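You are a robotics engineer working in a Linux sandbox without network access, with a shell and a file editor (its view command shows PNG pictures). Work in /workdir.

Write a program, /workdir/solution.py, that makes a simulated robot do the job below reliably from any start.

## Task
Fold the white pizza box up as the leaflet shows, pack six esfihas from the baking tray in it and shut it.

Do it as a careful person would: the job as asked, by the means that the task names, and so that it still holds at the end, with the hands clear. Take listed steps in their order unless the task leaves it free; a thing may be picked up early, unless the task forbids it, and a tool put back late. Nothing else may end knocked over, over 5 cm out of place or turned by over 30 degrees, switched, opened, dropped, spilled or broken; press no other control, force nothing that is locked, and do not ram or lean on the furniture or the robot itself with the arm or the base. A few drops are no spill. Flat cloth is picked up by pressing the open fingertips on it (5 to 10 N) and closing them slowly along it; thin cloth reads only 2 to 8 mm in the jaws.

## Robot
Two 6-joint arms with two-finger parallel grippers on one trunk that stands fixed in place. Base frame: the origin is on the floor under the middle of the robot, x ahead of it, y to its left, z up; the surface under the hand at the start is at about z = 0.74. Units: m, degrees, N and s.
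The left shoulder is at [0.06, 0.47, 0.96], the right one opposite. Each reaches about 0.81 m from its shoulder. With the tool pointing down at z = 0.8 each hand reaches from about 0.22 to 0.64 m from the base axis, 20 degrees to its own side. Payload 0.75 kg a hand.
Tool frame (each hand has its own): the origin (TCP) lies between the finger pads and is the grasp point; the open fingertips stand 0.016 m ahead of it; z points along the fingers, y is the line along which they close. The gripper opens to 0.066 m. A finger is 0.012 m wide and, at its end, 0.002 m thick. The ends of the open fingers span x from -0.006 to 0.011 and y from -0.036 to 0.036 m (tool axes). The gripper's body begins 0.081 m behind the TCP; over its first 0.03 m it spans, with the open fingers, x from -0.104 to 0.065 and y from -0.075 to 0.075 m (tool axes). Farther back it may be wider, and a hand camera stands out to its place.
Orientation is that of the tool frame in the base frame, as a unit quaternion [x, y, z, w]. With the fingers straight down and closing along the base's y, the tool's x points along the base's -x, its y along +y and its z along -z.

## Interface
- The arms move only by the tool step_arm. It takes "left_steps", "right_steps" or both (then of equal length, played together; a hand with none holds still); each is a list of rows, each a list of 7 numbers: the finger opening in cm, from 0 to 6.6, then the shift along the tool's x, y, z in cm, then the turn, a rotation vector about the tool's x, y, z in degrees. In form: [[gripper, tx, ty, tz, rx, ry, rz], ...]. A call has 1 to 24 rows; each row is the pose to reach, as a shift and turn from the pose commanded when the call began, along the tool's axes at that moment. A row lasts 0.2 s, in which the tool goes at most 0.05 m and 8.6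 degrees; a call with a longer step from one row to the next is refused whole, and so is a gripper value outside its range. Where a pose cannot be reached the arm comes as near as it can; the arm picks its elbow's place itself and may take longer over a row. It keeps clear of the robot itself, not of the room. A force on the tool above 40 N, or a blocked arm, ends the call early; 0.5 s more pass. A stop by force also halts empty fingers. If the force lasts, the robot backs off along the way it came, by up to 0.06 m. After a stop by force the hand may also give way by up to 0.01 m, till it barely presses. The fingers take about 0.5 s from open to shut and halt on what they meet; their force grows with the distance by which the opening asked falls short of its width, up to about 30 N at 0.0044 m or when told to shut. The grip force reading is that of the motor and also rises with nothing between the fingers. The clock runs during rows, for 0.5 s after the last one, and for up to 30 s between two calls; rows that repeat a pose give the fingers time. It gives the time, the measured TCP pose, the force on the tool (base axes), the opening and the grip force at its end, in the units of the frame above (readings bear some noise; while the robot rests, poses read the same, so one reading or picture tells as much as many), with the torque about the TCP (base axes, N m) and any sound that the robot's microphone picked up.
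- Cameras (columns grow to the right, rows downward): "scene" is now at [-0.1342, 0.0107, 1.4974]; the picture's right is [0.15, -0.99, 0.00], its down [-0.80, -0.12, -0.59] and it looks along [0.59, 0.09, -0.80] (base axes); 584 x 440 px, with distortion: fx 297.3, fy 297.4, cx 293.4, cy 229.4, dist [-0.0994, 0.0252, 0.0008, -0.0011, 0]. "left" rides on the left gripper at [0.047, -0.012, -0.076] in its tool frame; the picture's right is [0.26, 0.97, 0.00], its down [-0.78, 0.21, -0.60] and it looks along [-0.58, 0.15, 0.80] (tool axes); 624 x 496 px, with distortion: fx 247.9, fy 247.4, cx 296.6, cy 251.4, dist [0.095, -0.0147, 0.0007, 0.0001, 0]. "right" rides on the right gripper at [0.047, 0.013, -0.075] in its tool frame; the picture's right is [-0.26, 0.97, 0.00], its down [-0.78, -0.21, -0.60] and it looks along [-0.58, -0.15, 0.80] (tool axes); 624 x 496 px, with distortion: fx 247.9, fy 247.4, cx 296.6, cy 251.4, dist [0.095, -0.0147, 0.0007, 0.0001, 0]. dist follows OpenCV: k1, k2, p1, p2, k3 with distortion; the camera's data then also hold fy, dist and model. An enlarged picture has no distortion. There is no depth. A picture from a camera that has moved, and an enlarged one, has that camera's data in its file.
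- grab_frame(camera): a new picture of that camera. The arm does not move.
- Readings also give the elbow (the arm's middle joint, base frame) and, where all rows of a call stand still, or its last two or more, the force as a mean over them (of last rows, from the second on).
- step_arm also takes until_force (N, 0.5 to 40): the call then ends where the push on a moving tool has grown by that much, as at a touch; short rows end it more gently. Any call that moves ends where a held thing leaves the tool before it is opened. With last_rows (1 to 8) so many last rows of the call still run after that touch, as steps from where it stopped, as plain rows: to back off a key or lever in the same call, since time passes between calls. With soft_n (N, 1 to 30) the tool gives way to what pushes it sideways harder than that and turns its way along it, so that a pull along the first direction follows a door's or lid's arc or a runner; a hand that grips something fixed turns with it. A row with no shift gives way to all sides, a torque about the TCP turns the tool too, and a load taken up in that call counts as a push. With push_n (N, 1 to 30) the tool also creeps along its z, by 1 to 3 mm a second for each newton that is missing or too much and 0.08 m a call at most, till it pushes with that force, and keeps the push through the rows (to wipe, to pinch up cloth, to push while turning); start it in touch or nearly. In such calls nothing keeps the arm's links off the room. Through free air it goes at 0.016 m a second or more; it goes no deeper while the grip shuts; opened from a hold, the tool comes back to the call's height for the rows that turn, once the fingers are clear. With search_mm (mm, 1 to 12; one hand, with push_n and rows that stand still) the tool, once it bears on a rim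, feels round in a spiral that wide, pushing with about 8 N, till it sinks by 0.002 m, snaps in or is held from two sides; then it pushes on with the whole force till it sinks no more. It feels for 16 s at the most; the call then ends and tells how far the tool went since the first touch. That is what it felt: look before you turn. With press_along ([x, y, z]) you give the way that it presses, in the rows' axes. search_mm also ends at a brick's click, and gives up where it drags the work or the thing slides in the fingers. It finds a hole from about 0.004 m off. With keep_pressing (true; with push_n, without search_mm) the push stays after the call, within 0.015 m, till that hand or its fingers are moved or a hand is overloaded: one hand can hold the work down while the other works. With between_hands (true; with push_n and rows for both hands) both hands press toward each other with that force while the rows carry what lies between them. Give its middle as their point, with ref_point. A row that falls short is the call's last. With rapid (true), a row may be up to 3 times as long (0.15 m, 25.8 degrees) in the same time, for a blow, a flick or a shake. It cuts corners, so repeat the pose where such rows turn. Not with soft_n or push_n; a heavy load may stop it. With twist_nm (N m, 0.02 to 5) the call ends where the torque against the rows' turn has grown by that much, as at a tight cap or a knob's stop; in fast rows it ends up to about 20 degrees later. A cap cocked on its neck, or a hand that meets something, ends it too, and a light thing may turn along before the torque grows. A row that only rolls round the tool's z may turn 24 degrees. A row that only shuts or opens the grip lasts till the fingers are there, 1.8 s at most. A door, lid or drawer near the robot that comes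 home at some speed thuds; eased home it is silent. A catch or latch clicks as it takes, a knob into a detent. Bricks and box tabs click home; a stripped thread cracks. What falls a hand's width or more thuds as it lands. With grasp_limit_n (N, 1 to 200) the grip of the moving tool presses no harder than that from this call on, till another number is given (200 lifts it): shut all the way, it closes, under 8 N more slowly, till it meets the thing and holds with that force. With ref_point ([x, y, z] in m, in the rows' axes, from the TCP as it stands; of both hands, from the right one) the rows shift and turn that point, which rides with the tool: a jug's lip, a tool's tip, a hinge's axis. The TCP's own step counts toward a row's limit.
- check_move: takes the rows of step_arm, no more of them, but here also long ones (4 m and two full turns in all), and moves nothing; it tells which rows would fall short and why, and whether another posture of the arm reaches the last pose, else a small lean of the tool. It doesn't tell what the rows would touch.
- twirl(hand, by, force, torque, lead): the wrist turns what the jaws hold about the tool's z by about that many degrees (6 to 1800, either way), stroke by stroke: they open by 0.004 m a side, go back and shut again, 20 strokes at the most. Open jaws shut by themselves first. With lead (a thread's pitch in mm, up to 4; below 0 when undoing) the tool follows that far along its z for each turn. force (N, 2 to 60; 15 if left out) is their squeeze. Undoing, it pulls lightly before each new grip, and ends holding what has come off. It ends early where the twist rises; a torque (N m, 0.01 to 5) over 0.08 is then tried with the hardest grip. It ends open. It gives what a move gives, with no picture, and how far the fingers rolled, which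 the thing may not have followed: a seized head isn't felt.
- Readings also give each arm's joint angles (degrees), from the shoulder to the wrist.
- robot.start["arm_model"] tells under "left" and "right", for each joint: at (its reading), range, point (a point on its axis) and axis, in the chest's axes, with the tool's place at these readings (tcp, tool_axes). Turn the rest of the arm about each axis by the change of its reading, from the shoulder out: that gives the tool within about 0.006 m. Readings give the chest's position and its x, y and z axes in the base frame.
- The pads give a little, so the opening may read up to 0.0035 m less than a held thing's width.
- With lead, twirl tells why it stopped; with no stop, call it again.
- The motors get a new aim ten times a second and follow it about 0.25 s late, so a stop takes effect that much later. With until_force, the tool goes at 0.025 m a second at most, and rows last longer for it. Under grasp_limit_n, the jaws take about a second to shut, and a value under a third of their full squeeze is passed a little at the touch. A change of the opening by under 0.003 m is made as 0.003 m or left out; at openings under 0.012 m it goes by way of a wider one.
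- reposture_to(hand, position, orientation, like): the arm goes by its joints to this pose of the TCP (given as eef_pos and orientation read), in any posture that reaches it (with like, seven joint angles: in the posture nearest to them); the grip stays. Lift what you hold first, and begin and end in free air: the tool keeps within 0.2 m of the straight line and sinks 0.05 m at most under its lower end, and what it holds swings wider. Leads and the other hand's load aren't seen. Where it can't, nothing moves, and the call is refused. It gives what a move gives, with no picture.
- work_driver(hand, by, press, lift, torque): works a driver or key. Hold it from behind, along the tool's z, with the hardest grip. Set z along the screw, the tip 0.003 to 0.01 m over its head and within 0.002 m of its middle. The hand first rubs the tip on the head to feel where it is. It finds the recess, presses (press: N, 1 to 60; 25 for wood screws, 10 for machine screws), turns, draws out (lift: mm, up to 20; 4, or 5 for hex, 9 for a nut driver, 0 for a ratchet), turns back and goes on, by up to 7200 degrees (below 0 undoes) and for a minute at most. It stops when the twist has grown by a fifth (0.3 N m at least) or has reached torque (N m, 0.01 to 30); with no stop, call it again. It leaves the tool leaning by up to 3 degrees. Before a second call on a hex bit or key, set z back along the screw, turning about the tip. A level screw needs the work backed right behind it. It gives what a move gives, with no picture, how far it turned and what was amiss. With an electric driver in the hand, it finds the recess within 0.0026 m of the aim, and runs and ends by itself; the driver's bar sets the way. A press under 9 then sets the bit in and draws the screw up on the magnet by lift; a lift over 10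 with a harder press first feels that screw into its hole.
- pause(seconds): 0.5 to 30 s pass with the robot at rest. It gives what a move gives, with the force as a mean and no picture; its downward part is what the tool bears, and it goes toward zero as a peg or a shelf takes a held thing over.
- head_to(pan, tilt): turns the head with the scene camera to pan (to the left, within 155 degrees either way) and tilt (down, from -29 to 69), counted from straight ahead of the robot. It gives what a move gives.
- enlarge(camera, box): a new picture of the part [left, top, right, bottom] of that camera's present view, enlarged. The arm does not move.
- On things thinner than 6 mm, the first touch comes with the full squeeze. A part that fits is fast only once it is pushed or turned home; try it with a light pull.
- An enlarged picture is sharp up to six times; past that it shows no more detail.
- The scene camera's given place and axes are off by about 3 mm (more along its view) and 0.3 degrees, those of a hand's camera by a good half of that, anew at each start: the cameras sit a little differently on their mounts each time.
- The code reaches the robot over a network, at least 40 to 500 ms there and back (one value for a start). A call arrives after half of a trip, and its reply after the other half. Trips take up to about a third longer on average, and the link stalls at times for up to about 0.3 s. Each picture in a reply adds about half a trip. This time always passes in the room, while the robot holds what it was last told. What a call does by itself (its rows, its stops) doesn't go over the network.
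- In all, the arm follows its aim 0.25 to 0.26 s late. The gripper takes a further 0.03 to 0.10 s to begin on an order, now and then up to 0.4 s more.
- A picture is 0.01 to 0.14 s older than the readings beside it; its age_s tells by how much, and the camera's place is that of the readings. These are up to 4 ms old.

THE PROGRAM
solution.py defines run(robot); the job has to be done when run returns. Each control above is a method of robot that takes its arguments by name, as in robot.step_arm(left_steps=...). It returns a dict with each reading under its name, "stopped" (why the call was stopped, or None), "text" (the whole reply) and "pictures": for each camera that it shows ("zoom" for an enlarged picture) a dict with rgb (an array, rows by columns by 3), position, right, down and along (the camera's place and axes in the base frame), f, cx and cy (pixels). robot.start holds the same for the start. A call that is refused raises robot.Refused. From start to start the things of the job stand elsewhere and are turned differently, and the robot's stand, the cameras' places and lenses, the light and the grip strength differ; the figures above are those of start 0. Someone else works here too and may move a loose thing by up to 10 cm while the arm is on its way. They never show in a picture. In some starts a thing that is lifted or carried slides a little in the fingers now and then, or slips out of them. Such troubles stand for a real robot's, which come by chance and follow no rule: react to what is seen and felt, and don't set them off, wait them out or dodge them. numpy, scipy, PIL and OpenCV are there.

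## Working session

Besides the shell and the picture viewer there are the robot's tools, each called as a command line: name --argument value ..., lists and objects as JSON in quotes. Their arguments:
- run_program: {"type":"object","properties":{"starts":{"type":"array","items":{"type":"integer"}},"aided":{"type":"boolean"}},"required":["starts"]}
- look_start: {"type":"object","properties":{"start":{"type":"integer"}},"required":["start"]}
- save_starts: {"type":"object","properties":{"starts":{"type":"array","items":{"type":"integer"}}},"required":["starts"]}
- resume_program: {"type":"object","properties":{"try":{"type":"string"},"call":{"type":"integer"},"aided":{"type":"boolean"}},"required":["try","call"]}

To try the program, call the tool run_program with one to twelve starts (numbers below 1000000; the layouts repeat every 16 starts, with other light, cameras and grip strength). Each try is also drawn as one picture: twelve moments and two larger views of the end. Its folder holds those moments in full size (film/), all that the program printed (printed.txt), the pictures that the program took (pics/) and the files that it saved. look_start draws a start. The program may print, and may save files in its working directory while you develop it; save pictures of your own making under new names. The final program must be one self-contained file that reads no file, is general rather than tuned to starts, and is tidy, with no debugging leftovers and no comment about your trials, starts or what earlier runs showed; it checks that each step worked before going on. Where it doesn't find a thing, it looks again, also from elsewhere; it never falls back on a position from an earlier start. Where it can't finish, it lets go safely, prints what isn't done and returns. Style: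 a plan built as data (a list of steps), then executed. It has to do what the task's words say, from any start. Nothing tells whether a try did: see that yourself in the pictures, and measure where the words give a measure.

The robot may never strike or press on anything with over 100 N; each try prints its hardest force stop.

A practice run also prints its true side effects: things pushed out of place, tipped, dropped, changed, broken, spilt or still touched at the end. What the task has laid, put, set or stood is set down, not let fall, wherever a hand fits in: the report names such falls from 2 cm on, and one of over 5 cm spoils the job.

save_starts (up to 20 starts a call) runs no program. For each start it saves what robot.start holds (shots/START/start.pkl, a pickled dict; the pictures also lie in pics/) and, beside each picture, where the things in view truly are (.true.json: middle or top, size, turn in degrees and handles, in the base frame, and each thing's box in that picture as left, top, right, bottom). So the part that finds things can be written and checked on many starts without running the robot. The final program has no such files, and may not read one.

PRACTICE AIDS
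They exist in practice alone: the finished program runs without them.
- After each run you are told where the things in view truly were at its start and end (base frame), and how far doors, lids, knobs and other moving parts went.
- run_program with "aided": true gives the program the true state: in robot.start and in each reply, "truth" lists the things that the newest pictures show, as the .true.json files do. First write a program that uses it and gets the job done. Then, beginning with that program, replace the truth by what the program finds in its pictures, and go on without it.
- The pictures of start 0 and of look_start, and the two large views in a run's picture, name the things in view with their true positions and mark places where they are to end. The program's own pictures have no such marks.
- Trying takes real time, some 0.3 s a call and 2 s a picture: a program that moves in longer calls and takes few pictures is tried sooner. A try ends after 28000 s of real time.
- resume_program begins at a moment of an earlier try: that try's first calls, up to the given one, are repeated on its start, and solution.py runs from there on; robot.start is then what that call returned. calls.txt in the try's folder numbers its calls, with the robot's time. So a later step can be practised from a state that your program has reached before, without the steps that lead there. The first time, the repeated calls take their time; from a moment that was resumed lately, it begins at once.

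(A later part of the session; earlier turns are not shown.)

```bash
cd /workdir/src; cat a_base.py b_model.py
```

```text
"""Fold a flat pizza box, pack six esfihas in it and shut it.

Lengths are in millimetres and angles in degrees, except where they go to or
come from the robot. The box frame has its origin on the table under the middle
of the base, u across the box (away from the robot) and v toward the lid.

Creases spring back by about two fifths, so each is bent well past its place.
A model of the blank is matched to the camera's pictures before and after every
move, and a step of the plan is repeated until the pictures show it done.
"""
import re
from collections import namedtuple
from itertools import product

import cv2
import numpy as np
from scipy import ndimage
from scipy.optimize import least_squares
from scipy.spatial import cKDTree
from scipy.spatial.transform import Rotation

TABLE = 740.0
UP = np.array([0.0, 0.0, 1.0])


class Retry(Exception):
    """A move was broken off; look again and go on from what is seen."""


class Misplaced(Exception):
    """The box has to stand at another place for the next move."""


class GiveUp(Exception):
    """The job cannot be finished."""


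# ---------------------------------------------------------------- geometry

def unit(v):
    v = np.asarray(v, float)
    return v / (np.linalg.norm(v, axis=-1, keepdims=True) + 1e-12)


def cs(angle):
    """Cosine and sine."""
    return np.array([np.cos(np.radians(angle)), np.sin(np.radians(angle))])


def turn(vector):
    """Rotation matrix of a rotation vector."""
    return Rotation.from_rotvec(vector, degrees=True).as_matrix()


def turn_of(matrix):
    return Rotation.from_matrix(matrix).as_rotvec(degrees=True)


def about(axis, angle):
    """Rotation(s) about the y (1) or z (2) axis."""
    c, s = cs(np.asarray(angle, float))
    i, j = (axis + 1) % 3, (axis + 2) % 3
    R = np.zeros(np.shape(c) + (3, 3))
    R[..., axis, axis] = 1
    R[..., i, i], R[..., i, j], R[..., j, i], R[..., j, j] = c, -s, s, c
    return R


def frame(along, closing):
    """Tool orientation from the way the fingers point and the line they close on."""
    z = unit(along)
    y = unit(closing - z * np.dot(closing, z))
    return np.column_stack([np.cross(y, z), y, z])


def steps(start, end, size):
    """Values from just after start up to end, no more than size apart."""
    return np.linspace(start, end, int(abs(end - start) / size) + 2)[1:]


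# ---------------------------------------------------------------- the blank

CARD = 3.0
SIDE_U, WALL_V, EAR_V, WING_U, FLAP_V = 101.5, 106.5, 103.0, 97.5, 350.5
SIDE, FRONT, TOP, INNER, BACK, LID, WING = 41.8, 42.8, 7.3, 38.9, 43.5, 200.5, 34.0

Panel = namedtuple('Panel', 'parent hinge out outlines')


def mirrored(half):
    return half + [(-u, v) for u, v in reversed(half)]


def blank_panels():
    """The flat blank: each panel's parent, hinge point, outward direction and convex outlines."""
    tab = [(39, -195.5), (40, -198.5), (71, -198.5), (72, -195.5)]
    panels = {
        'base': Panel(None, (0, 0), (0, 1), [mirrored([(SIDE_U, -WALL_V), (SIDE_U, WALL_V)])]),
        'front wall': Panel('base', (0, -WALL_V), (0, -1), [mirrored([(101.3, -149.3), (101.3, -WALL_V)])]),
        'wall top': Panel('front wall', (0, -149.3), (0, -1), [mirrored([(98, -156.6), (98.5, -149.3)])]),
        'inner wall': Panel('wall top', (0, -156.6), (0, -1),
                            [mirrored([(95.5, -195.5), (98, -156.6)]), tab, [(-u, v) for u, v in tab]]),
        'back wall': Panel('base', (0, WALL_V), (0, 1), [mirrored([(100.5, WALL_V), (100.5, 150)])]),
        'lid': Panel('back wall', (0, 150), (0, 1), [mirrored([(WING_U, 150), (WING_U, FLAP_V)])]),
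        'flap': Panel('lid', (0, FLAP_V), (0, 1), [mirrored([(92.5, FLAP_V), (80.5, 385)])]),
    }
    for name, s in (('near', -1), ('far', 1)):
        for part, parent, hinge, out, outline in (
                ('side', 'base', (SIDE_U, 0), (1, 0),
                 [(SIDE_U, -EAR_V), (143.3, -EAR_V), (143.3, EAR_V), (SIDE_U, EAR_V)]),
                ('front ear', name + ' side', (122.5, -EAR_V), (0, -1),
                 [(103.5, -EAR_V), (103.5, -157.7), (131.5, -157.7), (141.5, -137), (141.5, -EAR_V)]),
                ('back ear', name + ' side', (122.5, EAR_V), (0, 1),
                 [(103.5, EAR_V), (141.5, EAR_V), (141.5, 133), (131.5, 152.8), (103.5, 152.8)]),
                ('wing', 'lid', (WING_U, 250), (1, 0),
                 [(WING_U, 155.5), (104, 157.5), (113, 166), (123, 178), (131.5, 192.5), (131.5, 330),
                  (WING_U, 344)])):
            panels[name + ' ' + part] = Panel(parent, (s * hinge[0], hinge[1]), (s * out[0], out[1]),
                                              [[(s * u, v) for u, v in outline]])
    return panels


PANELS = blank_panels()
NAMES = list(PANELS)


def lineage(name):
    return [name] + lineage(PANELS[name].parent) if name else []


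# CARRIES[k, i]: the crease of panel k swings panel i.
CARRIES = np.array([[k in lineage(i) for i in NAMES] for k in NAMES])
LONG = 'back wall', 'lid'  # the creases that swing the whole lid
# How far each crease may have moved between two looks without being worked.
GIVE, FIXED = np.where(np.isin(NAMES, LONG), 1.0, 3.0), np.full(len(NAMES), 0.01)


class Slabs:
    """The panels as convex slabs in the flat blank, with sample points along their edges."""

    def __init__(self):
        planes, white, self.owner, samples = [], [], [], []
        for index, name in enumerate(NAMES):
            creases = [p for n, p in PANELS.items() if p.parent and name in (n, p.parent)]
            for outline in PANELS[name].outlines:
                corners = np.array([(u, v, CARD / 2) for u, v in outline], float)
                faces = [(0, 0, 1, CARD), (0, 0, -1, 0)]
                plain = [True, True]
                for a, b in zip(corners, np.roll(corners, -1, 0)):
                    along = unit(b - a)
                    out = np.cross(along, UP)
                    out *= np.sign(out @ (a - corners.mean(0)))
                    crease = any(abs(np.dot(a[:2] - p.hinge, p.out)) + abs(np.dot(b[:2] - p.hinge, p.out)) < 0.1
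                                 for p in creases)
                    faces.append((*out, out @ a + crease))
                    plain.append(crease)
                    length = np.linalg.norm(b - a)
                    count = int(round(length / 6))
                    samples += [(*(a + along * length * (i + 0.5) / count + out * crease + UP * z), *along, index)
                                for i in range(count) for z in (-CARD / 2, CARD / 2)]
                planes.append(faces + faces[:1] * (9 - len(faces)))
                white.append(plain + plain[:1] * (9 - len(plain)))
                self.owner.append(index)
        self.planes, self.white, samples = np.array(planes, float), np.array(white), np.array(samples)
        self.points, self.tangents, self.panel = samples[:, :3], samples[:, 3:6], samples[:, 6].astype(int)


SLABS = Slabs()


class Box:
    """Where the box stands (x, y, yaw) and how far each crease is bent."""

    def __init__(self, place, angles=None):
        self.place = np.array(place, float)
        self.angles = np.zeros(len(NAMES)) if angles is None else np.array(angles, float)

    def __getitem__(self, name):
        """A crease's angle, or the sum of several."""
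        return self.angles[NAMES.index(name)] if isinstance(name, str) else sum(self[part] for part in name)

    def __setitem__(self, name, angle):
        self.angles[NAMES.index(name)] = angle

    def copy(self):
        return Box(self.place, self.angles)

    def bent(self, angles):
        """A copy with these creases at other angles."""
        return Box(self.place, [angles.get(name, angle) for name, angle in zip(NAMES, self.angles)])

    @property
    def origin(self):
        return np.array([self.place[0], self.place[1], TABLE])

    @property
    def axes(self):
        return about(2, self.place[2])

    def to_world(self, points):
        return self.origin + np.asarray(points, float) @ self.axes.T

    def to_box(self, points):
        return (points - self.origin) @ self.axes

    def frames(self):
        """Each panel's rotation and shift from the flat blank, and its crease's axis and point."""
        R, t, axes, pivots = [self.axes], [self.origin], [UP], [self.origin]
        for name, angle in zip(NAMES[1:], self.angles[1:]):
            panel = PANELS[name]
            k = NAMES.index(panel.parent)
            axis, hinge = np.array([panel.out[1], -panel.out[0], 0.0]), np.array([*panel.hinge, CARD / 2])
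            axes.append(R[k] @ axis)
            pivots.append(R[k] @ hinge + t[k])
            R.append(R[k] @ turn(axis * angle))
            t.append(pivots[-1] - R[-1] @ hinge)
        return np.array(R), np.array(t), np.array(axes), np.array(pivots)

    def rim(self, names=NAMES):
        """Points along the edges of these panels."""
        R, t = self.frames()[:2]
        chosen = np.isin(SLABS.panel, [NAMES.index(n) for n in names])
        panel = SLABS.panel[chosen]
        return np.einsum('nij,nj->ni', R[panel], SLABS.points[chosen]) + t[panel]

    def shows_face(self, eye, rays, frames=None):
        """Which rays from the eye first meet a white face (not a cut edge, not nothing)."""
        R, t = (a[SLABS.owner] for a in (frames or self.frames())[:2])
        normals = np.einsum('sij,spj->spi', R, SLABS.planes[..., :3])
        gap = SLABS.planes[..., 3] + np.einsum('spi,si->sp', normals, t - eye)
        slope = normals.astype(np.float32) @ rays.T.astype(np.float32) + np.float32(1e-9)
        depth = gap.astype(np.float32)[..., None] / slope
        entering = np.where(slope < 0, depth, np.float32(0))
        first = entering.max(1)
        first[(first >= np.where(slope > 0, depth, np.float32(1e9)).min(1)) | (first <= 0)] = np.inf
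        slab, ray = first.argmin(0), np.arange(len(rays))
        return np.isfinite(first[slab, ray]) & SLABS.white[slab, entering[slab, :, ray].argmax(1)]
```

```bash
cd /workdir/src; cat c_vision.py
```

```text
# ---------------------------------------------------------------- seeing

class View:
    """A picture without distortion, its camera's pose, and maps of how bright and how brown it is."""

    def __init__(self, picture):
        self.f, self.centre = float(picture['f']), np.array([picture['cx'], picture['cy']], float)
        rgb = np.ascontiguousarray(picture['rgb'][..., :3])
        if picture.get('dist') is not None:
            lens = np.array([[self.f, 0, self.centre[0]], [0, picture.get('fy', self.f), self.centre[1]], [0, 0, 1]])
            square = lens.copy()
            square[1, 1] = self.f
            rgb = cv2.undistort(rgb, lens, np.array(picture['dist'], float), None, square)
        self.rgb = cv2.GaussianBlur(rgb.astype(np.float32), (0, 0), 0.6)
        self.stated = self.eye, self.axes = (1000 * np.array(picture['position'], float),
                                             np.column_stack([unit(picture[k]) for k in ('right', 'down', 'along')]))
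        self.shift = np.zeros(3)
        # White is the brightest of what lies well below the horizon.
        pixels = np.stack(np.meshgrid(np.arange(0, rgb.shape[1], 3), np.arange(0, rgb.shape[0], 3)), -1)
        below = self.rgb[::3, ::3][unit(self.rays(pixels))[..., 2] < -0.35]
        self.rgb /= below[below[:, 2] >= np.percentile(below[:, 2], 95)].mean(0)
        red, self.light = self.rgb[..., 0], np.ascontiguousarray(self.rgb[..., 2])
        self.brown = (red - self.light) / (red + self.light + np.float32(0.1))

    def project(self, points):
        p = (points - self.eye) @ self.axes
        return p[..., :2] / np.maximum(p[..., 2:], 1) * self.f + self.centre

    def rays(self, pixels):
        p = (pixels - self.centre) / self.f
        return np.concatenate([p, np.ones_like(p[..., :1])], -1) @ self.axes.T

    def on_level(self, pixels, z):
        rays = self.rays(np.asarray(pixels, float))
        return self.eye + rays * (z - self.eye[2]) / rays[..., 2:]

    def covers(self, pixels, border=3):
        return ((pixels > border) & (pixels < np.array(self.light.shape[::-1]) - 1 - border)).all(-1)

    @staticmethod
    def sample(image, pixels):
        return cv2.remap(image, pixels.astype(np.float32), None, cv2.INTER_LINEAR, borderMode=cv2.BORDER_CONSTANT)


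Edges = namedtuple('Edges', 'points panel pixels normals weights')


def expected_edges(view, box, panels=None):
    """The points where a white face should end against the table or a cut edge, with normals off the face."""
    frames = box.frames()
    chosen = slice(None) if panels is None else panels[SLABS.panel]
    panel = SLABS.panel[chosen]
    points = np.einsum('nij,nj->ni', frames[0][panel], SLABS.points[chosen]) + frames[1][panel]
    pixels = view.project(points)
    along = view.project(points + np.einsum('nij,nj->ni', frames[0][panel], SLABS.tangents[chosen])) - pixels
    scale = view.f / np.linalg.norm(points - view.eye, axis=1)
    keep = view.covers(pixels) & (view.f < scale * 2.2 * ((points - view.eye) @ view.axes[:, 2]))
    points, panel, pixels, along, scale = (a[keep] for a in (points, panel, pixels, along, scale))
    normals = unit(along[:, ::-1] * [1, -1])
    aside = normals * 0.3 * scale[:, None]
    rays = view.rays(np.vstack([pixels - aside, pixels + aside]))
    before, after = box.shows_face(view.eye, rays, frames).reshape(2, -1)
    normals[after] *= -1
    weights = np.minimum(1, np.linalg.norm(along, axis=1) / scale)
    return Edges(*(a[before != after] for a in (points, panel, pixels, normals, weights)))


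def edge_evidence(view, edges, reach):
    """Across each edge: offsets in pixels, the step down from white there, and whether the robot hides it."""
    offsets = np.arange(-reach - 2, reach + 2.1, 0.5)
    line = edges.pixels[:, None] + edges.normals[:, None] * offsets[:, None]
    beside = edges.normals[:, None, ::-1] * [1.5, -1.5]
    light, brown = (sum(view.sample(image, line + k * beside) for k in (-1, 0, 1)) / 3
                    for image in (view.light, view.brown))
    step = (light[:, 2:-6] - light[:, 6:-2]) / (light[:, 1:-7] + 0.05)
    browner = np.maximum(brown[:, 6:-2], brown[:, 8:]) - brown[:, :-8]
    step *= np.clip(browner / 0.08, 0, 1) * np.clip((light[:, 1:-7] - 0.3) / 0.1, 0, 1)
    hidden = ((light < 0.42) & (brown < 0.1)).mean(1) > 0.4
    return offsets[4:-4], step, hidden


def edge_score(view, box, panels=None, reach=1.5):
    """How many of the expected edge points are in the picture, and how many should be."""
    edges = expected_edges(view, box, panels)
    if not len(edges.points):
        return 0.0, 0.0
    _, step, hidden = edge_evidence(view, edges, reach)
    found = np.clip(step.max(1) / 0.2, 0, 1)
    return edges.weights @ found, edges.weights @ np.maximum(found, ~hidden)


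Matches = namedtuple('Matches', 'points panel gradients misses weights')


def match_edges(view, box, reach):
    """Edge points with their miss in pixels, and the miss's gradient for a shift of each point."""
    edges = expected_edges(view, box)
    if not len(edges.points):
        raise Retry('the box is out of view')
    offsets, step, _ = edge_evidence(view, edges, reach)
    best = (np.minimum(step, 0.2 + 0.2 * step) * (1 - 0.3 * (offsets / reach) ** 2)).argmax(1)
    rows = np.arange(len(best))
    low, peak, high = (step[rows, np.clip(best + k, 0, len(offsets) - 1)] for k in (-1, 0, 1))
    misses = -offsets[best] - np.clip(0.25 * (high - low) / np.maximum(2 * peak - low - high, 1e-3), -0.5, 0.5)
    slant = (edges.normals * (edges.pixels - view.centre)).sum(1)
    depth = (edges.points - view.eye) @ view.axes[:, 2]
    gradients = np.c_[edges.normals * view.f, -slant] @ view.axes.T / depth[:, None]
    weights = edges.weights * np.clip((peak - 0.06) / 0.1, 0, 1)
    return Matches(edges.points, edges.panel, gradients, misses, weights)


def swing_columns(matches, axes, pivots):
    """Change of each miss per degree that the points swing about each of these axes."""
    moved = np.cross(axes, matches.points[:, None] - pivots)
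    return np.radians(np.einsum('nkj,nj->nk', moved, matches.gradients))


def robust_step(columns, misses, weights, scale, offset, spread):
    """Least-squares change that discounts far misses, under a prior that wants the offset undone."""
    change = np.zeros(columns.shape[1])
    for width in (2 * scale, scale, scale):
        left = misses + columns @ change
        weighted = columns.T * weights / (1 + (left / width) ** 2) ** 2 / (2 * scale) ** 2
        change = -np.linalg.solve(weighted @ columns + np.diag(spread ** -2.0), weighted @ misses + offset / spread ** 2)
    return change


def search_place(view, box, radius, swing, pitch):
    """Coarse search for the place where the box's outline has card inside it and table outside."""
    edges = expected_edges(view, box)
    scale = view.f / np.linalg.norm(edges.points - view.eye, axis=1, keepdims=True)
    card = np.clip((view.light - 0.35) / 0.15, 0, 1) * (view.brown < 0.14) - (view.brown > 0.2)
    card = cv2.GaussianBlur(card.astype(np.float32), (0, 0), max(1.0, pitch * scale.mean() / 3))
    pixels = np.vstack([edges.pixels + edges.normals * scale * k * pitch for k in (-0.8, 0.8)])
    face = box.shows_face(view.eye, view.rays(pixels))
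    points = view.on_level(pixels, np.tile(edges.points[:, 2:], (2, 1)))
    every = max(1, len(points) // 400)
    points, signs = box.to_box(points)[::every], np.where(face, 1 / face.mean(), -1 / (1 - face.mean()))[::every]
    shifts = np.arange(-radius, radius + 1, pitch)
    shifts = np.stack(np.meshgrid(shifts, shifts, [0]), -1).reshape(-1, 3)
    best = (-np.inf, None)
    for yaw in np.arange(-swing, swing + 0.1, pitch / 3):
        moved = Box(box.place + [0, 0, yaw]).to_world(points) + shifts[:, None]
        scores = view.sample(card, view.project(moved)) @ signs / len(signs)
        scores -= 1e-4 * (np.linalg.norm(shifts, axis=1) + abs(yaw))
        best = max(best, (scores.max(), (*shifts[scores.argmax()][:2], yaw)))
    return Box(box.place + best[1], box.angles)


def refine(views, box, spread, reaches, leeway=(30, 30, 10)):
    """Fit place and angles to the edges, and let each camera shift a little.

    The spread tells how far each angle may be from the given one, the leeway the same for the place.
    """
    fitted, count = box.copy(), len(NAMES) + 2
    spread = np.r_[leeway, spread[1:], np.ones(3 * len(views))]
    for reach in reaches:
        parts = []
        for view, own in zip(views, np.eye(len(views))):
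            matches = match_edges(view, fitted, reach)
            swings = swing_columns(matches, *fitted.frames()[2:]) * CARRIES.T[matches.panel]
            parts.append((np.c_[matches.gradients[:, :2], swings, -np.kron(own, matches.gradients)],
                          matches.misses, matches.weights))
        offset = np.concatenate([fitted.place - box.place, (fitted.angles - box.angles)[1:]]
                                + [view.shift for view in views])
        change = robust_step(*map(np.concatenate, zip(*parts)), 0.25 * reach, offset, spread)
        fitted.place += change[:3]
        fitted.angles[1:] += change[3:count]
        for view, shift in zip(views, change[count:].reshape(-1, 3)):
            view.eye, view.shift = view.eye + shift, view.shift + shift
    return fitted


def align_camera(view, box):
    """Move a view's camera until the box's edges fit, and note how firmly they hold it."""
    eye, axes = view.eye, view.axes
    for reach in (40, 30, 20, 12, 8, 5, 3, 2, 2):
        matches = match_edges(view, box, reach)
        columns = -np.c_[matches.gradients, swing_columns(matches, np.eye(3), view.eye)]
        offset = np.r_[view.eye - eye, turn_of(view.axes @ axes.T)]
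        change = robust_step(columns, matches.misses, matches.weights, 0.25 * reach, offset, np.repeat([12.0, 4], 3))
        view.eye, view.axes = view.eye + change[:3], turn(change[3:]) @ view.axes
    scatter = 4 * np.linalg.inv(columns.T * matches.weights @ columns + 1e-3 * np.eye(6))
    view.firmness = np.linalg.inv(np.linalg.cholesky(scatter + np.diag(np.repeat([0.7, 0.15], 3) ** 2)))
    return agreement([view], box) > 0.55


def scan_angle(views, box, name, span):
    """Set one crease to the angle within this span that explains the most edges."""
    trial, panels, expected = box.copy(), CARRIES[NAMES.index(name)], box[name]
    angles = np.arange(max(-12, expected - span), min(126, expected + span), 0.5 if name in LONG else 1.5)
    scores = []
    for trial[name] in angles:
        found, due = np.sum([edge_score(view, trial, panels) for view in views], 0)
        scores.append(found - 0.3 * due - abs(trial[name] - expected) / 30)
    box[name] = angles[np.convolve(np.pad(scores, 1, 'edge'), [1, 2, 1], 'valid').argmax()]


def agreement(views, box):
    found, due = np.sum([edge_score(view, box, reach=2) for view in views], 0)
    return found / (due + 10)


def locate(views, box, worked, expected):
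    """Match the box to pictures, after a crease has been worked and may now have the expected angles."""
    best = (0, None)
    guesses = [box.bent(expected)] + [box] * bool(expected)
    loose = [name for name in NAMES if worked in lineage(name)[:1 if worked in LONG else 3] or name in expected]
    spread = np.where(np.isin(NAMES, loose), 3 * GIVE, GIVE)
    for radius, swing, pitch in ((25, 6, 5), (130, 30, 10)):
        for guess in guesses:
            trial = refine(views, search_place(views[0], guess, radius, swing, pitch), spread, (8, 5, 3))
            for span in (120, 12) if loose else ():
                for name in loose:
                    scan_angle(views, trial, name, span)
                trial = refine(views, trial, FIXED, (5, 3))
            trial = refine(views, trial.bent({n: guess[n] for n in NAMES if n not in loose}), spread, (5, 3, 2, 2))
            best = max(best, (agreement(views, trial), trial), key=lambda pair: pair[0])
        if best[0] > 0.6:
            break
    return best[1] if best[0] > 0.45 else None


def find_esfihas(view, middle, radius):
    """The middles of the dark fillings in light crusts that lie round this point."""
    span = np.arange(-radius, radius + 1, 1.5)
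    grid = np.stack(np.meshgrid(middle[0] + span, middle[1] + span, [TABLE + 14]), -1)[:, :, 0]
    pixels = view.project(grid)
    rgb, food = view.sample(view.rgb, pixels), view.sample(view.brown, pixels) > 0.15
    offsets = 1.5 * np.mgrid[-24:25, -24:25]
    distance, quarters = np.hypot(*offsets), [(a * offsets[0] >= 0) & (b * offsets[1] >= 0)
                                              for a, b in product((1, -1), repeat=2)]

    def ring(image, inner, outer, part=True):
        kernel = (distance >= inner) & (distance < outer) & part
        return cv2.filter2D(image.astype(np.float32), -1, kernel / kernel.sum(), borderType=cv2.BORDER_CONSTANT)

    yellow = rgb[..., 1] - rgb[..., 2]
    crust, filling = np.min([ring(yellow, 16, 24, part) for part in quarters], 0), ring(yellow, 0, 12)
    likeness = (crust - filling) / (ring(rgb[..., 0], 0, 24) + 0.1) * ring(food, 0, 23) ** 3
    score = likeness + 0.5 * (ring(food, 20, 26) - ring(food, 26, 32)) * (likeness > 0.015)
    peaks = (score == ndimage.maximum_filter(score, 25)) & (score > 0.2) & (likeness > 0.02)
    return list(grid[peaks][np.argsort(-score[peaks])])
```

```bash
cd /workdir/src; cat d_arm.py e_room.py
```

```text
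# ---------------------------------------------------------------- the arms

SHOULDER = {'left': np.array([60.0, 470, 960]), 'right': np.array([60.0, -470, 960])}
SIGNS = {'left': np.array([-1.0, 1, 1, -1, 1, -1]), 'right': np.ones(6)}
UPPER_ARM, FOREARM, HAND = np.array([59.55, 0, 300]), 300.0, 199.7
LOWEST, HIGHEST = np.array([-175, -104, 22, -175, -105, -175]), np.array([175, 63, 165, 175, 120, 175])
STIFFNESS = np.array([43.0, 230, 220, 70, 35, 10])  # N m / rad
LIKELY_ERROR = np.array([2, 1.5, 1.5, 3, 3, 3, 8, 8, 4, 2, 2, 2, 0.3, 0.3, 0.3])
PARKED = np.array([-15.0, -40, 125, 0, 45, 0])
TIP, CAMERA, OPEN = np.array([3, 0, 13.5]), np.array([47.0, 0, -76]), 66.0
SIGHT = about(1, -14)[:, 2]  # from the camera, through the part of its picture that the fingers leave free
HULL = np.array([(x, side * y, z) for side in (1, -1) for x, y, z in (
    (0, 36, 13), (0, 75, -81), (0, 75, -111), (-104, 30, -90), (65, 22, -76), (28, 28, -200), (-28, 28, -200))]) - TIP
# Wrist postures: bent down, bent up, or with the whole arm in one upright plane.
BENT, FLIPPED, PLANAR = 1, -1, 0

Pose = namedtuple('Pose', 'point axes grip', defaults=[None])  # of the point between the fingertips


def forward(side, joints):
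    """TCP and tool axes, and a point and the axis of each joint."""
    angles = np.moveaxis(joints * SIGNS[side], -1, 0)
    R, point, pivots, hinges = np.eye(3), SHOULDER[side], [], []
    links = {1: UPPER_ARM, 2: UP * FOREARM, 5: UP * HAND}
    for k, axis in enumerate((2, 1, 1, 2, 1, 2)):
        R = R @ about(axis, angles[k])
        pivots.append(point)
        hinges.append(R[..., axis] * SIGNS[side][k])
        point = point + R @ links.get(k, np.zeros(3))
    return point, R, np.stack(np.broadcast_arrays(*pivots), -2), np.stack(hinges, -2)


def bearing(v):
    return np.degrees(np.arctan2(v[..., 1], v[..., 0]))


def arccos(x):
    return np.degrees(np.arccos(np.clip(x, -1, 1)))


def inverse(side, tcp, axes, posture):
    """Joint angles for a tool pose; out of reach, those of the stretched arm."""
    wrist = tcp - axes[..., 2] * HAND - SHOULDER[side]
    waist, reach, upper = bearing(wrist), np.linalg.norm(wrist, axis=-1), np.linalg.norm(UPPER_ARM)
    slope, crook = arccos(wrist[..., 2] / reach), arccos(UPPER_ARM[2] / upper)
    shoulder = slope - crook - arccos((upper ** 2 + reach ** 2 - FOREARM ** 2) / (2 * upper * reach))
    fore = slope + arccos((FOREARM ** 2 + reach ** 2 - upper ** 2) / (2 * FOREARM * reach))
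    M = about(1, -fore) @ about(2, -waist) @ axes
    if posture == PLANAR:
        hand = 0 * waist, bearing(M[..., [2, 0], 2]), 0 * waist
    else:
        hand = (bearing(posture * M[..., 2]), posture * arccos(M[..., 2, 2]),
                bearing(posture * M[..., 2, :] * [-1, 1, 1]))
    return np.stack([waist, shoulder, fore - shoulder, *hand], -1) * SIGNS[side]


def sag_and_friction(side, joints):
    """How far each joint sags under the arm's weight, and how far it trails a move."""
    _, R, pivots, hinges = forward(side, joints)
    shoulder, elbow, wrist = pivots[[0, 2, 3]]
    load = np.zeros(6)
    for centre, mass, last in ((0.35 * shoulder + 0.65 * elbow, 0.8, 1), ((elbow + wrist) / 2, 0.95, 2),
                               (wrist + 90 * R[:, 2], 0.75, 5)):
        load += mass * 9.81e-3 * (np.cross(centre - pivots, -UP) * hinges).sum(1) * (np.arange(6) <= last)
    return (load * [0, 0.155, 0.145, 0.5, 0.8, 0],
            [0.33, 0.1, 0.43, 0.12, 0.13, 0.3] + abs(load) * [0, 0.08, 0, 0, 0.07, 0])


def stack(poses):
    return np.array([p.point for p in poses]), np.array([p.axes for p in poses])


def hull_of(points, axes):
    return points[..., None, :] + HULL @ np.swapaxes(axes, -1, -2)


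class Arm:
    """One arm, commanded in true poses: it allows for its measured errors, sag, friction and softness."""

    def __init__(self, cell, side):
        self.cell, self.side = cell, side
        self.error = np.zeros(15)  # joint offsets, shoulder shift, camera shift and turn
        self.posture, self.drift = BENT, np.zeros(6)
        self.sent, self.grip, self.goal = self.joints(), self.width, self.pose()

    def read(self, name):
        return self.cell.reply[self.side + '_' + name]

    @property
    def width(self):
        return 1000 * self.read('gripper_width')

    def joints(self):
        """The joint readings, made finer by the pose reading."""
        rough = np.delete(self.read('joint angles'), 2)
        fine = inverse(self.side, 1000 * np.array(self.read('eef_pos')),
                       Rotation.from_quat(self.read('orientation')).as_matrix(), BENT if rough[4] >= 0 else FLIPPED)
        return fine if abs(fine - rough).max() < 0.5 else rough

    def pose(self, joints=None):
        tcp, axes = forward(self.side, (self.joints() if joints is None else joints) + self.error[:6])[:2]
        return Pose(tcp + axes @ TIP + self.error[6:9], axes)

    def solve(self, points, axes, posture):
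        points = points - self.error[6:9]
        if posture == PLANAR:
            axes = about(2, bearing(points - SHOULDER[self.side])) @ about(1, arccos(axes[..., 2, 2]))
        return inverse(self.side, points - axes @ TIP, axes, posture) - self.error[:6]

    def slanted(self, point, tilt, grip=None):
        """The planar pose with the fingers tilted away from the shoulder."""
        azimuth = bearing(point - self.error[6:9] - SHOULDER[self.side])
        return Pose(point, about(2, azimuth) @ about(1, 180 - tilt), grip)

    def margin(self, points, axes, posture):
        """The least room along a path: degrees to the joints' limits, millimetres to things around."""
        joints = np.unwrap(self.solve(points, axes, posture), period=360, axis=-2)
        room = np.minimum(joints - LOWEST, HIGHEST - joints).min(-1)
        if posture != PLANAR:
            room = np.minimum(room, abs(joints[..., 4]) - 12)
        return np.minimum(room, self.clearance(points, axes)).min(-1)

    def clearance(self, points, axes):
        """The hand's room from the robot's own platform and shoulder, and from the things around."""
        hull = hull_of(points, axes)
        x, y, z = np.moveaxis(hull - self.error[6:9] - SHOULDER[self.side], -1, 0)
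        robot = np.minimum(np.maximum(x - 128, z + 65), np.hypot(x, y) - 115)
        return np.minimum(robot, self.cell.room.for_hand(hull)).min(-1)

    def send(self, aims, grips, **options):
        """Play joint aims and openings as rows."""
        rows, joints, grip = [], self.sent, self.grip
        for aim, opening in zip(aims, grips):
            (p0, R0), (p1, R1) = forward(self.side, joints)[:2], forward(self.side, aim)[:2]
            count = int(max(np.linalg.norm(p1 - p0) / 44, np.linalg.norm(turn_of(R0.T @ R1)) / 8)) + 1
            rows += [[joints + (aim - joints) * k / count, grip + (opening - grip) * k / count]
                     for k in range(1, count + 1)]
            joints, grip = aim, opening
        # The gripper makes no change under 3 mm, so small ones are gathered.
        grip, last, way = self.grip, 0, 0
        for index, row in enumerate(rows):
            if abs(row[1] - grip) > 3.05:
                grip, last, way = row[1], index, np.sign(row[1] - grip)
            row[1] = grip
        if (grips[-1] - grip) * way > 0:
            for row in rows[last:]:
                row[1] = grips[-1]
        while rows:
            p0, R0 = forward(self.side, self.sent)[:2]
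            played = []
            for joints, grip in rows[:24]:
                p, R = forward(self.side, joints)[:2]
                played.append(np.r_[np.clip(grip, 0, OPEN) / 10, (p - p0) @ R0 / 10, turn_of(R0.T @ R)].tolist())
            reply = self.cell.call('step_arm', **{self.side + '_steps': played}, **options)
            stop = reply['stopped'] or ('out of reach' if 'out of reach' in reply['text'] else '')
            count = int(re.search(r'row (\d+)', stop + ' row 24').group(1))
            self.sent, self.grip = rows[:count][-1]
            rows = rows[count:] or rows[-1:] * bool(stop)
            if stop:
                self.sent = self.joints()
                if 'left the tool' in stop:
                    return self.send(*zip(*rows), **options)
                self.goal = self.pose()
                raise Retry(stop)

    def path(self, poses, push=0.0, step=12, swing=5, **options):
        """Follow poses in straight lines, pushing down (or along a vector) with that many newtons."""
        force = -UP * push if np.isscalar(push) else push
        point, axes, grip = self.goal.point, self.goal.axes, self.grip
        targets, grips = [], [grip]
        for pose in poses:
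            spin, opening = turn_of(axes.T @ pose.axes), grip if pose.grip is None else pose.grip
            count = int(max(np.linalg.norm(pose.point - point) / step, np.linalg.norm(spin) / swing, 1e-3) + 0.999)
            for t in np.arange(1, count + 1) / count:
                targets.append(self.solve(point + (pose.point - point) * t, axes @ turn(spin * t), self.posture))
                grips.append(grip + (opening - grip) * t)
            point, axes, grip = pose.point, pose.axes, opening
        before, aims = self.joints(), []
        if abs(np.diff([before] + targets, axis=0)).max() > 60 or min(q[2] for q in targets) < 14:
            raise Retry('out of reach')
        for target in targets:
            sag, friction = sag_and_friction(self.side, target)
            tcp, R, pivots, hinges = forward(self.side, target)
            give = np.degrees(np.cross(tcp + R @ TIP - pivots, force) * hinges).sum(1) / 1000 / STIFFNESS
            self.drift = np.clip(self.drift + 2 * np.clip((target - before) / 0.08, -1, 1), -1, 1)
            if not aims:
                aims.append(before - sag + 0.8 * friction * self.drift + give)
            aims.append(target - sag + friction * self.drift + give)
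            before = target
        self.goal = Pose(point, axes)
        self.send(aims, grips, **options)

    def move(self, point, push=0.0, **options):
        self.path([Pose(point, self.goal.axes)], push, **options)

    def fingers(self, opening, **options):
        self.send([self.sent], [opening], **options)

    def settle(self):
        """Take up what is left between the hand and its goal."""
        for _ in range(3):
            if np.linalg.norm(self.pose().point - self.goal.point) < 1:
                return
            target = self.solve(self.goal.point, self.goal.axes, self.posture)
            miss, (sag, friction) = target - self.joints(), sag_and_friction(self.side, target)
            way = np.sign(miss) * (abs(miss) > 0.05)
            aim = np.where(way * self.drift > 0.9, self.sent + miss, target - sag + friction * way)
            self.drift = np.where(way == 0, self.drift, way)
            self.send([np.where(way == 0, self.sent, aim)], [self.grip])

    def touch(self, pose, push):
        """Come down on a surface; returns how much higher it lies than the pose."""
        self.path([pose._replace(point=pose.point + 8 * UP)])
        self.settle()
        self.move(pose.point - 4 * UP, push, step=4)
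        higher = self.pose().point[2] - pose.point[2] - 1
        self.goal = Pose(pose.point + higher * UP, pose.axes)
        return higher

    def raised(self, joints, height):
        """These joints with the shoulder swung back until the hand is above that height."""
        tries = joints - np.outer(np.arange(0, 60, 1.5), [0, 1, 0, 0, 0, 0])
        lowest = hull_of(*self.pose(tries)[:2])[..., 2].min(-1)
        return tries[np.minimum(lowest, TABLE + height).argmax()]

    def swing_to(self, joints, grip=None):
        """Go by the joints through free air, as near as the arm can come."""
        self.goal, self.drift = self.pose(joints), np.zeros(6)
        if abs(joints - self.joints()).max() > 1.5 or grip is not None and abs(grip - self.grip) > 3:
            try:
                self.send([joints - sag_and_friction(self.side, joints)[0]], [self.grip if grip is None else grip])
            except Retry as stop:
                if str(stop) != 'out of reach':
                    raise

    def reposture(self, start, end, depth=0):
        aim = end - sag_and_friction(self.side, end)[0]
        tcp, axes = forward(self.side, aim)[:2]
        try:
            reply = self.cell.call('reposture_to', hand=self.side, position=(tcp / 1000).tolist(),
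                                   orientation=Rotation.from_matrix(axes).as_quat().tolist(),
                                   like=np.insert(aim, 2, 0).tolist())
        except self.cell.robot.Refused as refusal:
            if depth > 2:
                raise Retry(str(refusal))
            self.reposture(start, (start + end) / 2, depth + 1)
            return self.reposture((start + end) / 2, end, depth + 1)
        self.sent = self.joints() if reply['stopped'] else aim
        if reply['stopped']:
            raise Retry(reply['stopped'])

    def travel(self, target, grip=None):
        """Rise clear of everything, cross over and come down on these joint angles."""
        for height in (130, 200, 280, 360):
            start, end = self.raised(self.joints(), height), self.raised(target, height)
            points, axes = self.pose(np.linspace(start, end, 16))[:2]
            if hull_of(points, axes)[..., 2].min() > TABLE + 105 and self.clearance(points, axes).min() > 0:
                break
        self.swing_to(start)
        self.reposture(start, end)
        self.swing_to(target, grip)

    def go(self, pose, posture):
        self.posture = posture
        self.travel(self.solve(pose.point, pose.axes, posture), pose.grip)

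    def park(self):
        self.travel(PARKED, OPEN)

    def let_go(self):
        """Open the fingers a little and draw them out."""
        self.fingers(min(OPEN, self.width + 12), grasp_limit_n=200)
        self.goal = self.pose()
        if self.goal.point[2] < TABLE + 80:
            self.move(self.goal.point + 10 * UP - 45 * self.goal.axes[:, 2])

    def view(self):
        view = View(self.cell.robot.grab_frame(camera=self.side)['pictures'][self.side])
        view.joints = self.joints()
        view.eye, view.axes = self.camera(view, self.error)
        return view

    def camera(self, view, error):
        """Where the camera was for this picture, if the arm has these errors."""
        (p0, R0), (p1, R1) = (forward(self.side, view.joints + k * error[:6])[:2] for k in (0, 1))
        return (p1 + error[6:9] + R1 @ ((view.stated[0] - p0) @ R0 + error[9:12]),
                R1 @ turn(error[12:]) @ R0.T @ view.stated[1])

    def viewpoints(self, target, distance, tilts):
        """Poses and postures that have the target in sight."""
        for azimuth, tilt, posture in product(range(0, 360, 30), tilts, (BENT, FLIPPED)):
            axes = about(2, azimuth) @ about(1, 180 - tilt)
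            point = target + axes @ (TIP - CAMERA - distance * SIGHT)
            if (point[2] > TABLE + 90 and self.clearance(point, axes) > 20
                    and self.margin(point[None], axes[None], posture) > 3):
                yield Pose(point, axes, OPEN), posture

    def fit(self, views, touched=None):
        """Fit the arm's errors to aligned pictures and to its joints on touching the card; returns the worst miss."""
        def misses(error):
            cameras = [self.camera(view, error) for view in views]
            return np.array([view.firmness @ np.r_[eye - view.eye, turn_of(axes @ view.axes.T)]
                             for view, (eye, axes) in zip(views, cameras)])

        def residuals(error):
            self.error = error
            height = 0 if touched is None else self.pose(touched).point[2] - TABLE - CARD - 1
            return np.r_[misses(error).ravel(), error / LIKELY_ERROR, height / 0.5]

        self.error = least_squares(residuals, self.error, x_scale=LIKELY_ERROR, ftol=1e-4).x
        return np.linalg.norm(misses(self.error), axis=1).max()


# ---------------------------------------------------------------- the room

GRID = np.stack(np.meshgrid(np.arange(0, 1000, 5.0), np.arange(-700, 1200, 5.0), [TABLE], indexing='ij'), -1)[:, :, 0]


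def distance_from(mask):
    """Distance from a region of the grid, below zero inside it."""
    return 5 * (ndimage.distance_transform_edt(~mask) - ndimage.distance_transform_edt(mask))


def convex(mask):
    corners = cv2.convexHull(np.argwhere(mask)[:, ::-1].astype(np.int32))
    return cv2.fillConvexPoly(np.zeros(mask.shape, np.uint8), corners, 1) > 0


def main_part(mask, weights):
    """The connected part of a mask that holds the most weight."""
    labels, count = ndimage.label(mask)
    totals = ndimage.sum(weights, labels, range(1, count + 1))
    if not np.any(totals):
        raise Retry('the table, the leaflet or the tray is not seen')
    return labels == 1 + np.argmax(totals)


class Room:
    """How far each spot on the table's level is from the table's edge, the leaflet and the tray."""

    def __init__(self):
        self.edge = self.tray = np.full(GRID.shape[:2], 999.0)
        self.leaflet = 520 - GRID[..., 0]

    def survey(self, view, box, esfihas):
        pixels = view.project(GRID)
        light, brown = view.sample(view.light, pixels), view.sample(view.brown, pixels)
        card = box.shows_face(view.eye, (GRID - view.eye).reshape(-1, 3)).reshape(light.shape)
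        card = ndimage.binary_dilation(card, iterations=3)
        bare = ndimage.binary_opening((brown > 0.18) | card, iterations=3)
        bare, table = main_part(bare, card), np.zeros_like(bare)
        (x0, x1), (y0, y1) = (
            (int(np.percentile(part.argmax(0), 40)), len(part) - int(np.percentile(part[::-1].argmax(0), 40)))
            for part in (bare[:, bare.sum(0) > 30], bare.T[:, bare.sum(1) > 60]))
        table[x0:x1, y0:y1] = True
        things = ndimage.binary_opening(table & ~((brown > 0.18) | card), iterations=2)
        food = np.zeros_like(table)
        for esfiha in esfihas:
            food |= np.linalg.norm((GRID - esfiha)[..., :2], axis=-1) < 45
        self.edge = -distance_from(table) - 10
        self.tray = distance_from(convex(main_part(things & (distance_from(food) < 60) | food, food)))
        self.leaflet = distance_from(convex(main_part(things & (self.tray > 0), (light > 0.55) & (self.edge > 0))))

    @staticmethod
    def at(field, points):
        index = np.clip(np.round((points - GRID[0, 0])[..., :2] / 5).astype(int), 0, np.array(field.shape) - 1)
        return field[index[..., 0], index[..., 1]]

    def for_hand(self, points):
        """How far points of a hand are from the leaflet and, where they are low, from the table's edge."""
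        height = points[..., 2] - TABLE
        leaflet = np.maximum(self.at(self.leaflet, points) + 0.6 * height - 15, height - 290)
        return np.minimum(leaflet, np.maximum(self.at(self.edge, points), 3 * (height - 8)))

    def for_box(self, box, places, rises=False):
        """The box's room at each of these places; what lies low and stays so fits under the robot's platform."""
        def placed(points):
            return np.c_[places[:, :2], 0 * places[:, 0]][:, None] + points @ about(2, -places[:, 2])

        outline = box.to_box(box.rim())[::12]
        rim, middles = placed(outline), placed(np.array([(0, 0, 0), (0, 250, 0)], float))
        platform = rim[..., 0] - np.where((outline[:, 2] > 50) | rises, 187, 105)
        clear = np.minimum.reduce([self.at(self.leaflet, rim) - 10, self.at(self.tray, rim) - 5, platform])
        return np.minimum(clear.min(-1), (self.at(self.edge, middles) - [45, 10]).min(-1))
```

```bash
cd /workdir/src; cat f_cell.py h_move.py p_plan.py
```

```text
# ---------------------------------------------------------------- looking and making room

PLACES = np.array(list(product(range(250, 521, 10), range(-40, 641, 20), range(-50, 51, 5))), float)


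class Cell:
    """The robot's arms, and what is known of the room and the box."""

    def __init__(self, robot):
        self.robot, self.reply, self.clicks = robot, robot.start, 0
        self.room, self.box, self.tray, self.focus = Room(), None, None, None
        self.left, self.right = Arm(self, 'left'), Arm(self, 'right')

    def call(self, control, **arguments):
        self.reply = getattr(self.robot, control)(**arguments)
        self.clicks += len(re.findall(r'\bclick\b', self.reply['text']))
        return self.reply

    def overview(self):
        """A picture of the whole table, with both arms out of the way."""
        for arm in (self.left, self.right):
            if abs(arm.joints() - PARKED).max() > 5:
                arm.park()
        self.call('head_to', pan=15, tilt=50)
        return View(self.robot.grab_frame(camera='scene')['pictures']['scene'])

    def survey(self):
        """Find the box, the esfihas and the free part of the table from above."""
        view = self.overview()
        box = Box((400, 220, 0), self.box and self.box.angles)
        box = refine([view], search_place(view, box, 260, 45, 12), FIXED, (5, 3, 2, 2))
        esfihas = [e for e in find_esfihas(view, (450, -150), 330) if abs(box.to_box(e)[:2]).max() > 110]
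        if agreement([view], box) < 0.35:
            raise Retry('the box is not seen')
        if self.tray is None or len(esfihas) > 3:
            self.room.survey(view, box, esfihas)
            self.tray = np.median(esfihas, 0)
        self.box = box

    def measure(self, arm, count):
        """Measure an arm's errors from pictures of the box, taken in postures as unlike as can be, and a touch."""
        choices = [choice for spot in product((-90, 90), (-120, 120, 320), [0])
                   for choice in arm.viewpoints(self.box.to_world(spot), 230, (-25, 0, 20, 40))]
        if len(choices) < count:
            raise Retry('the hand cannot get a view of the box')
        joints = np.array([arm.solve(pose.point, pose.axes, posture) for pose, posture in choices])
        joints *= [3, 3, 2, 0.6, 1, 0.6]
        nearest, views = -np.linalg.norm(joints - np.median(joints, 0), axis=1), []
        arm.error[:] = 0
        for index in range(count + 3):
            pick = nearest.argmax()
            distance = np.linalg.norm(joints - joints[pick], axis=1)
            nearest = np.minimum(nearest, distance) if index else distance
            arm.go(*choices[pick])
            view = arm.view()
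            if align_camera(view, self.box):
                views.append(view)
                if arm.fit(views) > 8:
                    raise Retry('the box has moved')
            if len(views) == count:
                break
        else:
            raise Retry('the box is not seen')
        spots = [Pose(self.box.to_world((u, v, CARD)), about(2, azimuth) @ about(1, 180), 40)
                 for u, v, azimuth in product((0, -60, 60), (0, 60), (0, -45))]
        spot = max(spots, key=lambda pose: min(12, arm.margin(*stack([pose]), BENT)))
        arm.go(spot._replace(point=spot.point + 40 * UP), BENT)
        arm.touch(spot, 2)
        arm.fit(views, touched=arm.joints())
        arm.move(spot.point + 40 * UP)

    def peer(self, arm, target, sight, distance):
        """A picture from the viewpoint that looks at the target most nearly along this line of sight."""
        def cost(choice):
            pose, posture = choice
            line = unit(target - pose.point - pose.axes @ (CAMERA - TIP))
            travel = abs(arm.solve(pose.point, pose.axes, posture) - arm.joints()).max()
            return travel / 10 + arccos(line @ sight) + arccos(line @ pose.axes @ SIGHT) / 2

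        inward = unit((SHOULDER[arm.side] - target) * [1, 1, 0])
        choices = [choice for inset in (0, 60, 120)
                   for choice in arm.viewpoints(target + inset * inward, distance, (-25, -5, 15, 35))]
        if not choices:
            raise Retry('the hand cannot get a view')
        arm.go(*min(choices, key=cost))
        return arm.view()

    def look(self, expected=None):
        """Match the box anew; from two sides if the crease last worked should now have the expected angles."""
        focus = self.focus
        spot, out = (focus.spot * [1, 1, 0], focus.out) if focus else (np.zeros(3), np.array([0.0, -1, 0]))
        for attempt in range(3):
            views = [self.peer(self.left, self.box.to_world(spot + 10 * UP),
                               -cs(slant) @ [UP, self.box.axes @ out], 230 + 40 * attempt)
                     for slant in ((25, -35) if expected or attempt else (0,))]
            box = locate(views, self.box, focus and (expected or attempt) and focus.name, expected or {})
            if box:
                self.box, self.focus = box, None
                return
            if attempt:
                self.survey()
        raise Retry('the box is not seen')

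    def approach(self, crease, hover, posture):
        """Bring the left hand over its work, and make sure from there that the box is still in place."""
        self.left.go(hover(), posture)
        view = self.left.view()
        box = refine([view], self.box, GIVE / 2, (10, 6, 3, 2), leeway=(2, 2, 0.5))
        if agreement([view], box) > 0.5:
            self.box = box
        else:
            before, self.focus = self.box.place, crease
            self.look()
            if abs(self.box.place - before).max() > 3:
                raise Retry('the box has moved')
            self.left.go(hover(), posture)
        self.focus = crease

    def margins(self, arm, poses, posture, places):
        """The room that the arm would have for these poses with the box at each of these places."""
        points, axes = stack(poses)
        spin = about(2, places[:, 2] - self.box.place[2])
        points = (points - self.box.origin) @ np.swapaxes(spin, 1, 2) + TABLE * UP
        return arm.margin(points + np.c_[places[:, :2], 0 * places[:, 0]][:, None], spin[:, None] @ axes, posture)

    def choose(self, options, poses, movable, rises=False):
        """The option and posture that leave the left arm most room for its poses.

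        Raises Misplaced when there is too little room here and clearly more elsewhere.
        """
        def rooms(places):
            headroom = self.room.for_box(self.box, places, rises) if rises else np.inf
            return np.minimum([self.margins(self.left, path, posture, places) for _, posture, path in paths], headroom)

        paths = [(option, posture, poses(option)) for option in options for posture in (BENT, FLIPPED)]
        here = rooms(self.box.place[None])[:, 0]
        best = np.argmax(np.minimum(here, 12) - 0.2 * np.arange(len(paths)))
        if here[best] < 1 and movable:
            places = PLACES[self.room.for_box(self.box, PLACES) > 0]
            there = rooms(places).max(0)
            if there.max() > here[best] + 4 or here[best] < -6:
                raise Misplaced(places, there)
        return paths[best][:2]

    def begin(self, options, poses, movable=True, rises=False):
        """Choose among creases for a move with these poses, and bring the hand to the first pose."""
        crease, posture = self.choose(options, poses, movable, rises)
        self.approach(crease, lambda: poses(crease)[0], posture)
        return crease


# ---------------------------------------------------------------- moving the box

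EARS = [name for name in NAMES if name.endswith('ear')]
EFFORT = np.array([1, 1, 3]) / 100  # of a change of place


def grip_on(crease):
    """The poses that take the box by this flap; the last one pinches it."""
    angle = crease.cell.box[crease.name]
    if angle >= 60:
        return [crease.astride(angle, 70, 32), crease.astride(angle, 17, 32), crease.astride(angle, 17)]
    way, depth = crease.fork(crease.edge(), -42, 26)
    return way + [crease.astride(48, length_of(crease.name) - depth - 4)]


def handles(cell):
    """The flaps by which the box may be moved, with the poses for that and what using each costs."""
    box = cell.box
    for side in ('far side', 'near side'):
        for crease in creases(cell, side, (0, 60, -60)) * bool(box[side] > RAISED):
            yield crease, grip_on(crease), [], 0 if box[side] >= 60 else 3
    for ear in EARS:
        for crease in creases(cell, ear, [PANELS[ear].hinge[0]]) * bool(box[PANELS[ear].parent] < 8):
            if box[ear] > RAISED:
                yield crease, grip_on(crease), [], 2
            else:
                yield (crease, [crease.at(64, 8, -42, 28, OUTSIDE), crease.astride(48, 24)],
                       [crease.at(60, 0, -7, OPEN, OUTSIDE), crease.at(-14, 3, 34, 58, INSIDE)], 4)


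def plan_move(cell, places, room):
    """The handle, posture and place that give most room for the next move, or get nearest to such a place."""
    arm, start = cell.left, cell.box.place
    good = places[room >= min(5, room.max() - 1)]
    short = cKDTree(good * EFFORT).query(places * EFFORT)[0]
    depth = cKDTree(places[room < 1] * EFFORT).query(places * EFFORT)[0] if (room < 1).any() else 0
    worth = (0.5 * np.clip(room, 0, 12) + 8 * np.minimum(depth, 0.3) - 10 * short
             - abs(places - start) @ EFFORT - 0.03 * abs(places[:, 2]))
    now = min(0, cell.room.for_box(cell.box, start[None])[0]) - 5
    ways = [start + share * (places - start) for share in (0.25, 0.5, 0.75, 1)]
    clear = np.all([cell.room.for_box(cell.box, way) > now for way in ways[:3]], 0)
    clear &= abs(places - start) @ EFFORT > 0.12
    best = (-np.inf, None)
    for (crease, poses, prying, cost), posture in product(handles(cell), (BENT, FLIPPED)):
        pried = not prying or max(cell.margins(arm, prying, p, start[None])[0] for p in (BENT, FLIPPED)) > -3
        if pried and cell.margins(arm, poses, posture, start[None])[0] > -3:
            feasible = clear & np.all([cell.margins(arm, poses[-2:], posture, way) > -1 for way in ways], 0)
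            scores = np.where(feasible, worth - cost, -np.inf)
            best = max(best, (scores.max(), (crease, posture, places[scores.argmax()])), key=lambda pair: pair[0])
    if not best[1]:
        raise Retry('the box cannot be moved')
    return best[1]


def move_box(cell, places, room):
    """Drag the box by a raised side or ear toward a place with room; with none in reach, raise an ear."""
    crease, posture, place = plan_move(cell, places, room)
    if cell.box[crease.name] <= RAISED:
        return lift_ear(cell, crease.name, movable=False)
    cell.approach(crease, lambda: grip_on(crease)[0], posture)
    arm, way, start, carried = cell.left, grip_on(crease), cell.box, []
    arm.path(way[1:2])
    arm.path(way[2:], step=6)
    arm.fingers(0)
    for share in np.linspace(0, 1, 8):
        cell.box = Box(start.place + share * (place - start.place), start.angles)
        carried.append(grip_on(crease)[-1])
    arm.path([pose._replace(point=pose.point + 3 * UP) for pose in carried] + carried[-1:], step=20)
    arm.path(grip_on(crease)[-2::-1], step=15)
    return {}


# ---------------------------------------------------------------- the plan

# A step is done once one of the creases in `goal` has that angle.
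Step = namedtuple('Step', 'goal move arguments')
Stage = namedtuple('Stage', 'title steps')


def side_steps(which):
    side = which + ' side'
    return [Step({side: 14}, lever_side, [side]),
            Step({side: 32}, pry_side, [side]),
            Step({side: 60}, bite_side, [side]),
            Step({side: 79}, draw_over, [side, (0, 45, -45), 45, 162])]


def ear_steps(which):
    front, back = which + ' front ear', which + ' back ear'
    return [Step({front: 70}, roll_ear, [front, 148, 36, 18, 85]),
            Step({back: 81}, roll_ear, [back, 162, 40, 22, 95])]


def wing_steps(which):
    wing = which + ' wing'
    return [Step({wing: 45}, bend_tab, [wing, (260, 225, 295), 126, 75]),
            Step({wing: 85}, draw_over, [wing, (260, 225, 295), 38, 170])]


PLAN = [
    Stage('fold the sides up', side_steps('far') + side_steps('near')),
    Stage('fold the four ears in', ear_steps('near') + ear_steps('far')),
    Stage('fold the front wall up and roll it over the ears', [
        Step({'front wall': 9}, rock, ['front wall', 44]),
        Step({STRIP: 34}, raise_strip, []),
        Step({'front wall': 42}, raise_wall, []),
        Step({'front wall': 84}, roll_strip, []),
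        Step({'wall top': 83}, press_strip, [])]),
    Stage('raise the back wall and the lid', [Step({'back wall': 7}, rock, ['back wall', 46])]),
    Stage('fold the wings and the flap in', wing_steps('far') + wing_steps('near')
          + [Step({'flap': 50}, bend_tab, ['flap', [0], 116, 75])]),
]


def attempt(cell, step):
    """Make one move of a step, or move the box for it, and look at what came of it; True if it was the step's own."""
    expected, own = {}, False
    try:
        try:
            expected, own = step.move(cell, *step.arguments), True
        except Misplaced as need:
            expected = move_box(cell, *need.args)
    except Retry as reason:
        print('again:', reason)
        cell.left.let_go()
    cell.look(expected)
    return own


def work(cell, stage):
    """Go on with the first step of a stage that is not done, until all are."""
    spent = [0] * len(stage.steps)
    while True:
        pending = [k for k, step in enumerate(stage.steps)
                   if not any(cell.box[name] >= angle for name, angle in step.goal.items())]
        if not pending:
            return
        if spent[pending[0]] >= 15:
            raise GiveUp(stage.title)
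        spent[pending[0]] += 3 if attempt(cell, stage.steps[pending[0]]) else 1


def run(robot):
    cell = Cell(robot)
    cell.survey()
    cell.measure(cell.left, 8)
    for stage in PLAN:
        work(cell, stage)
```

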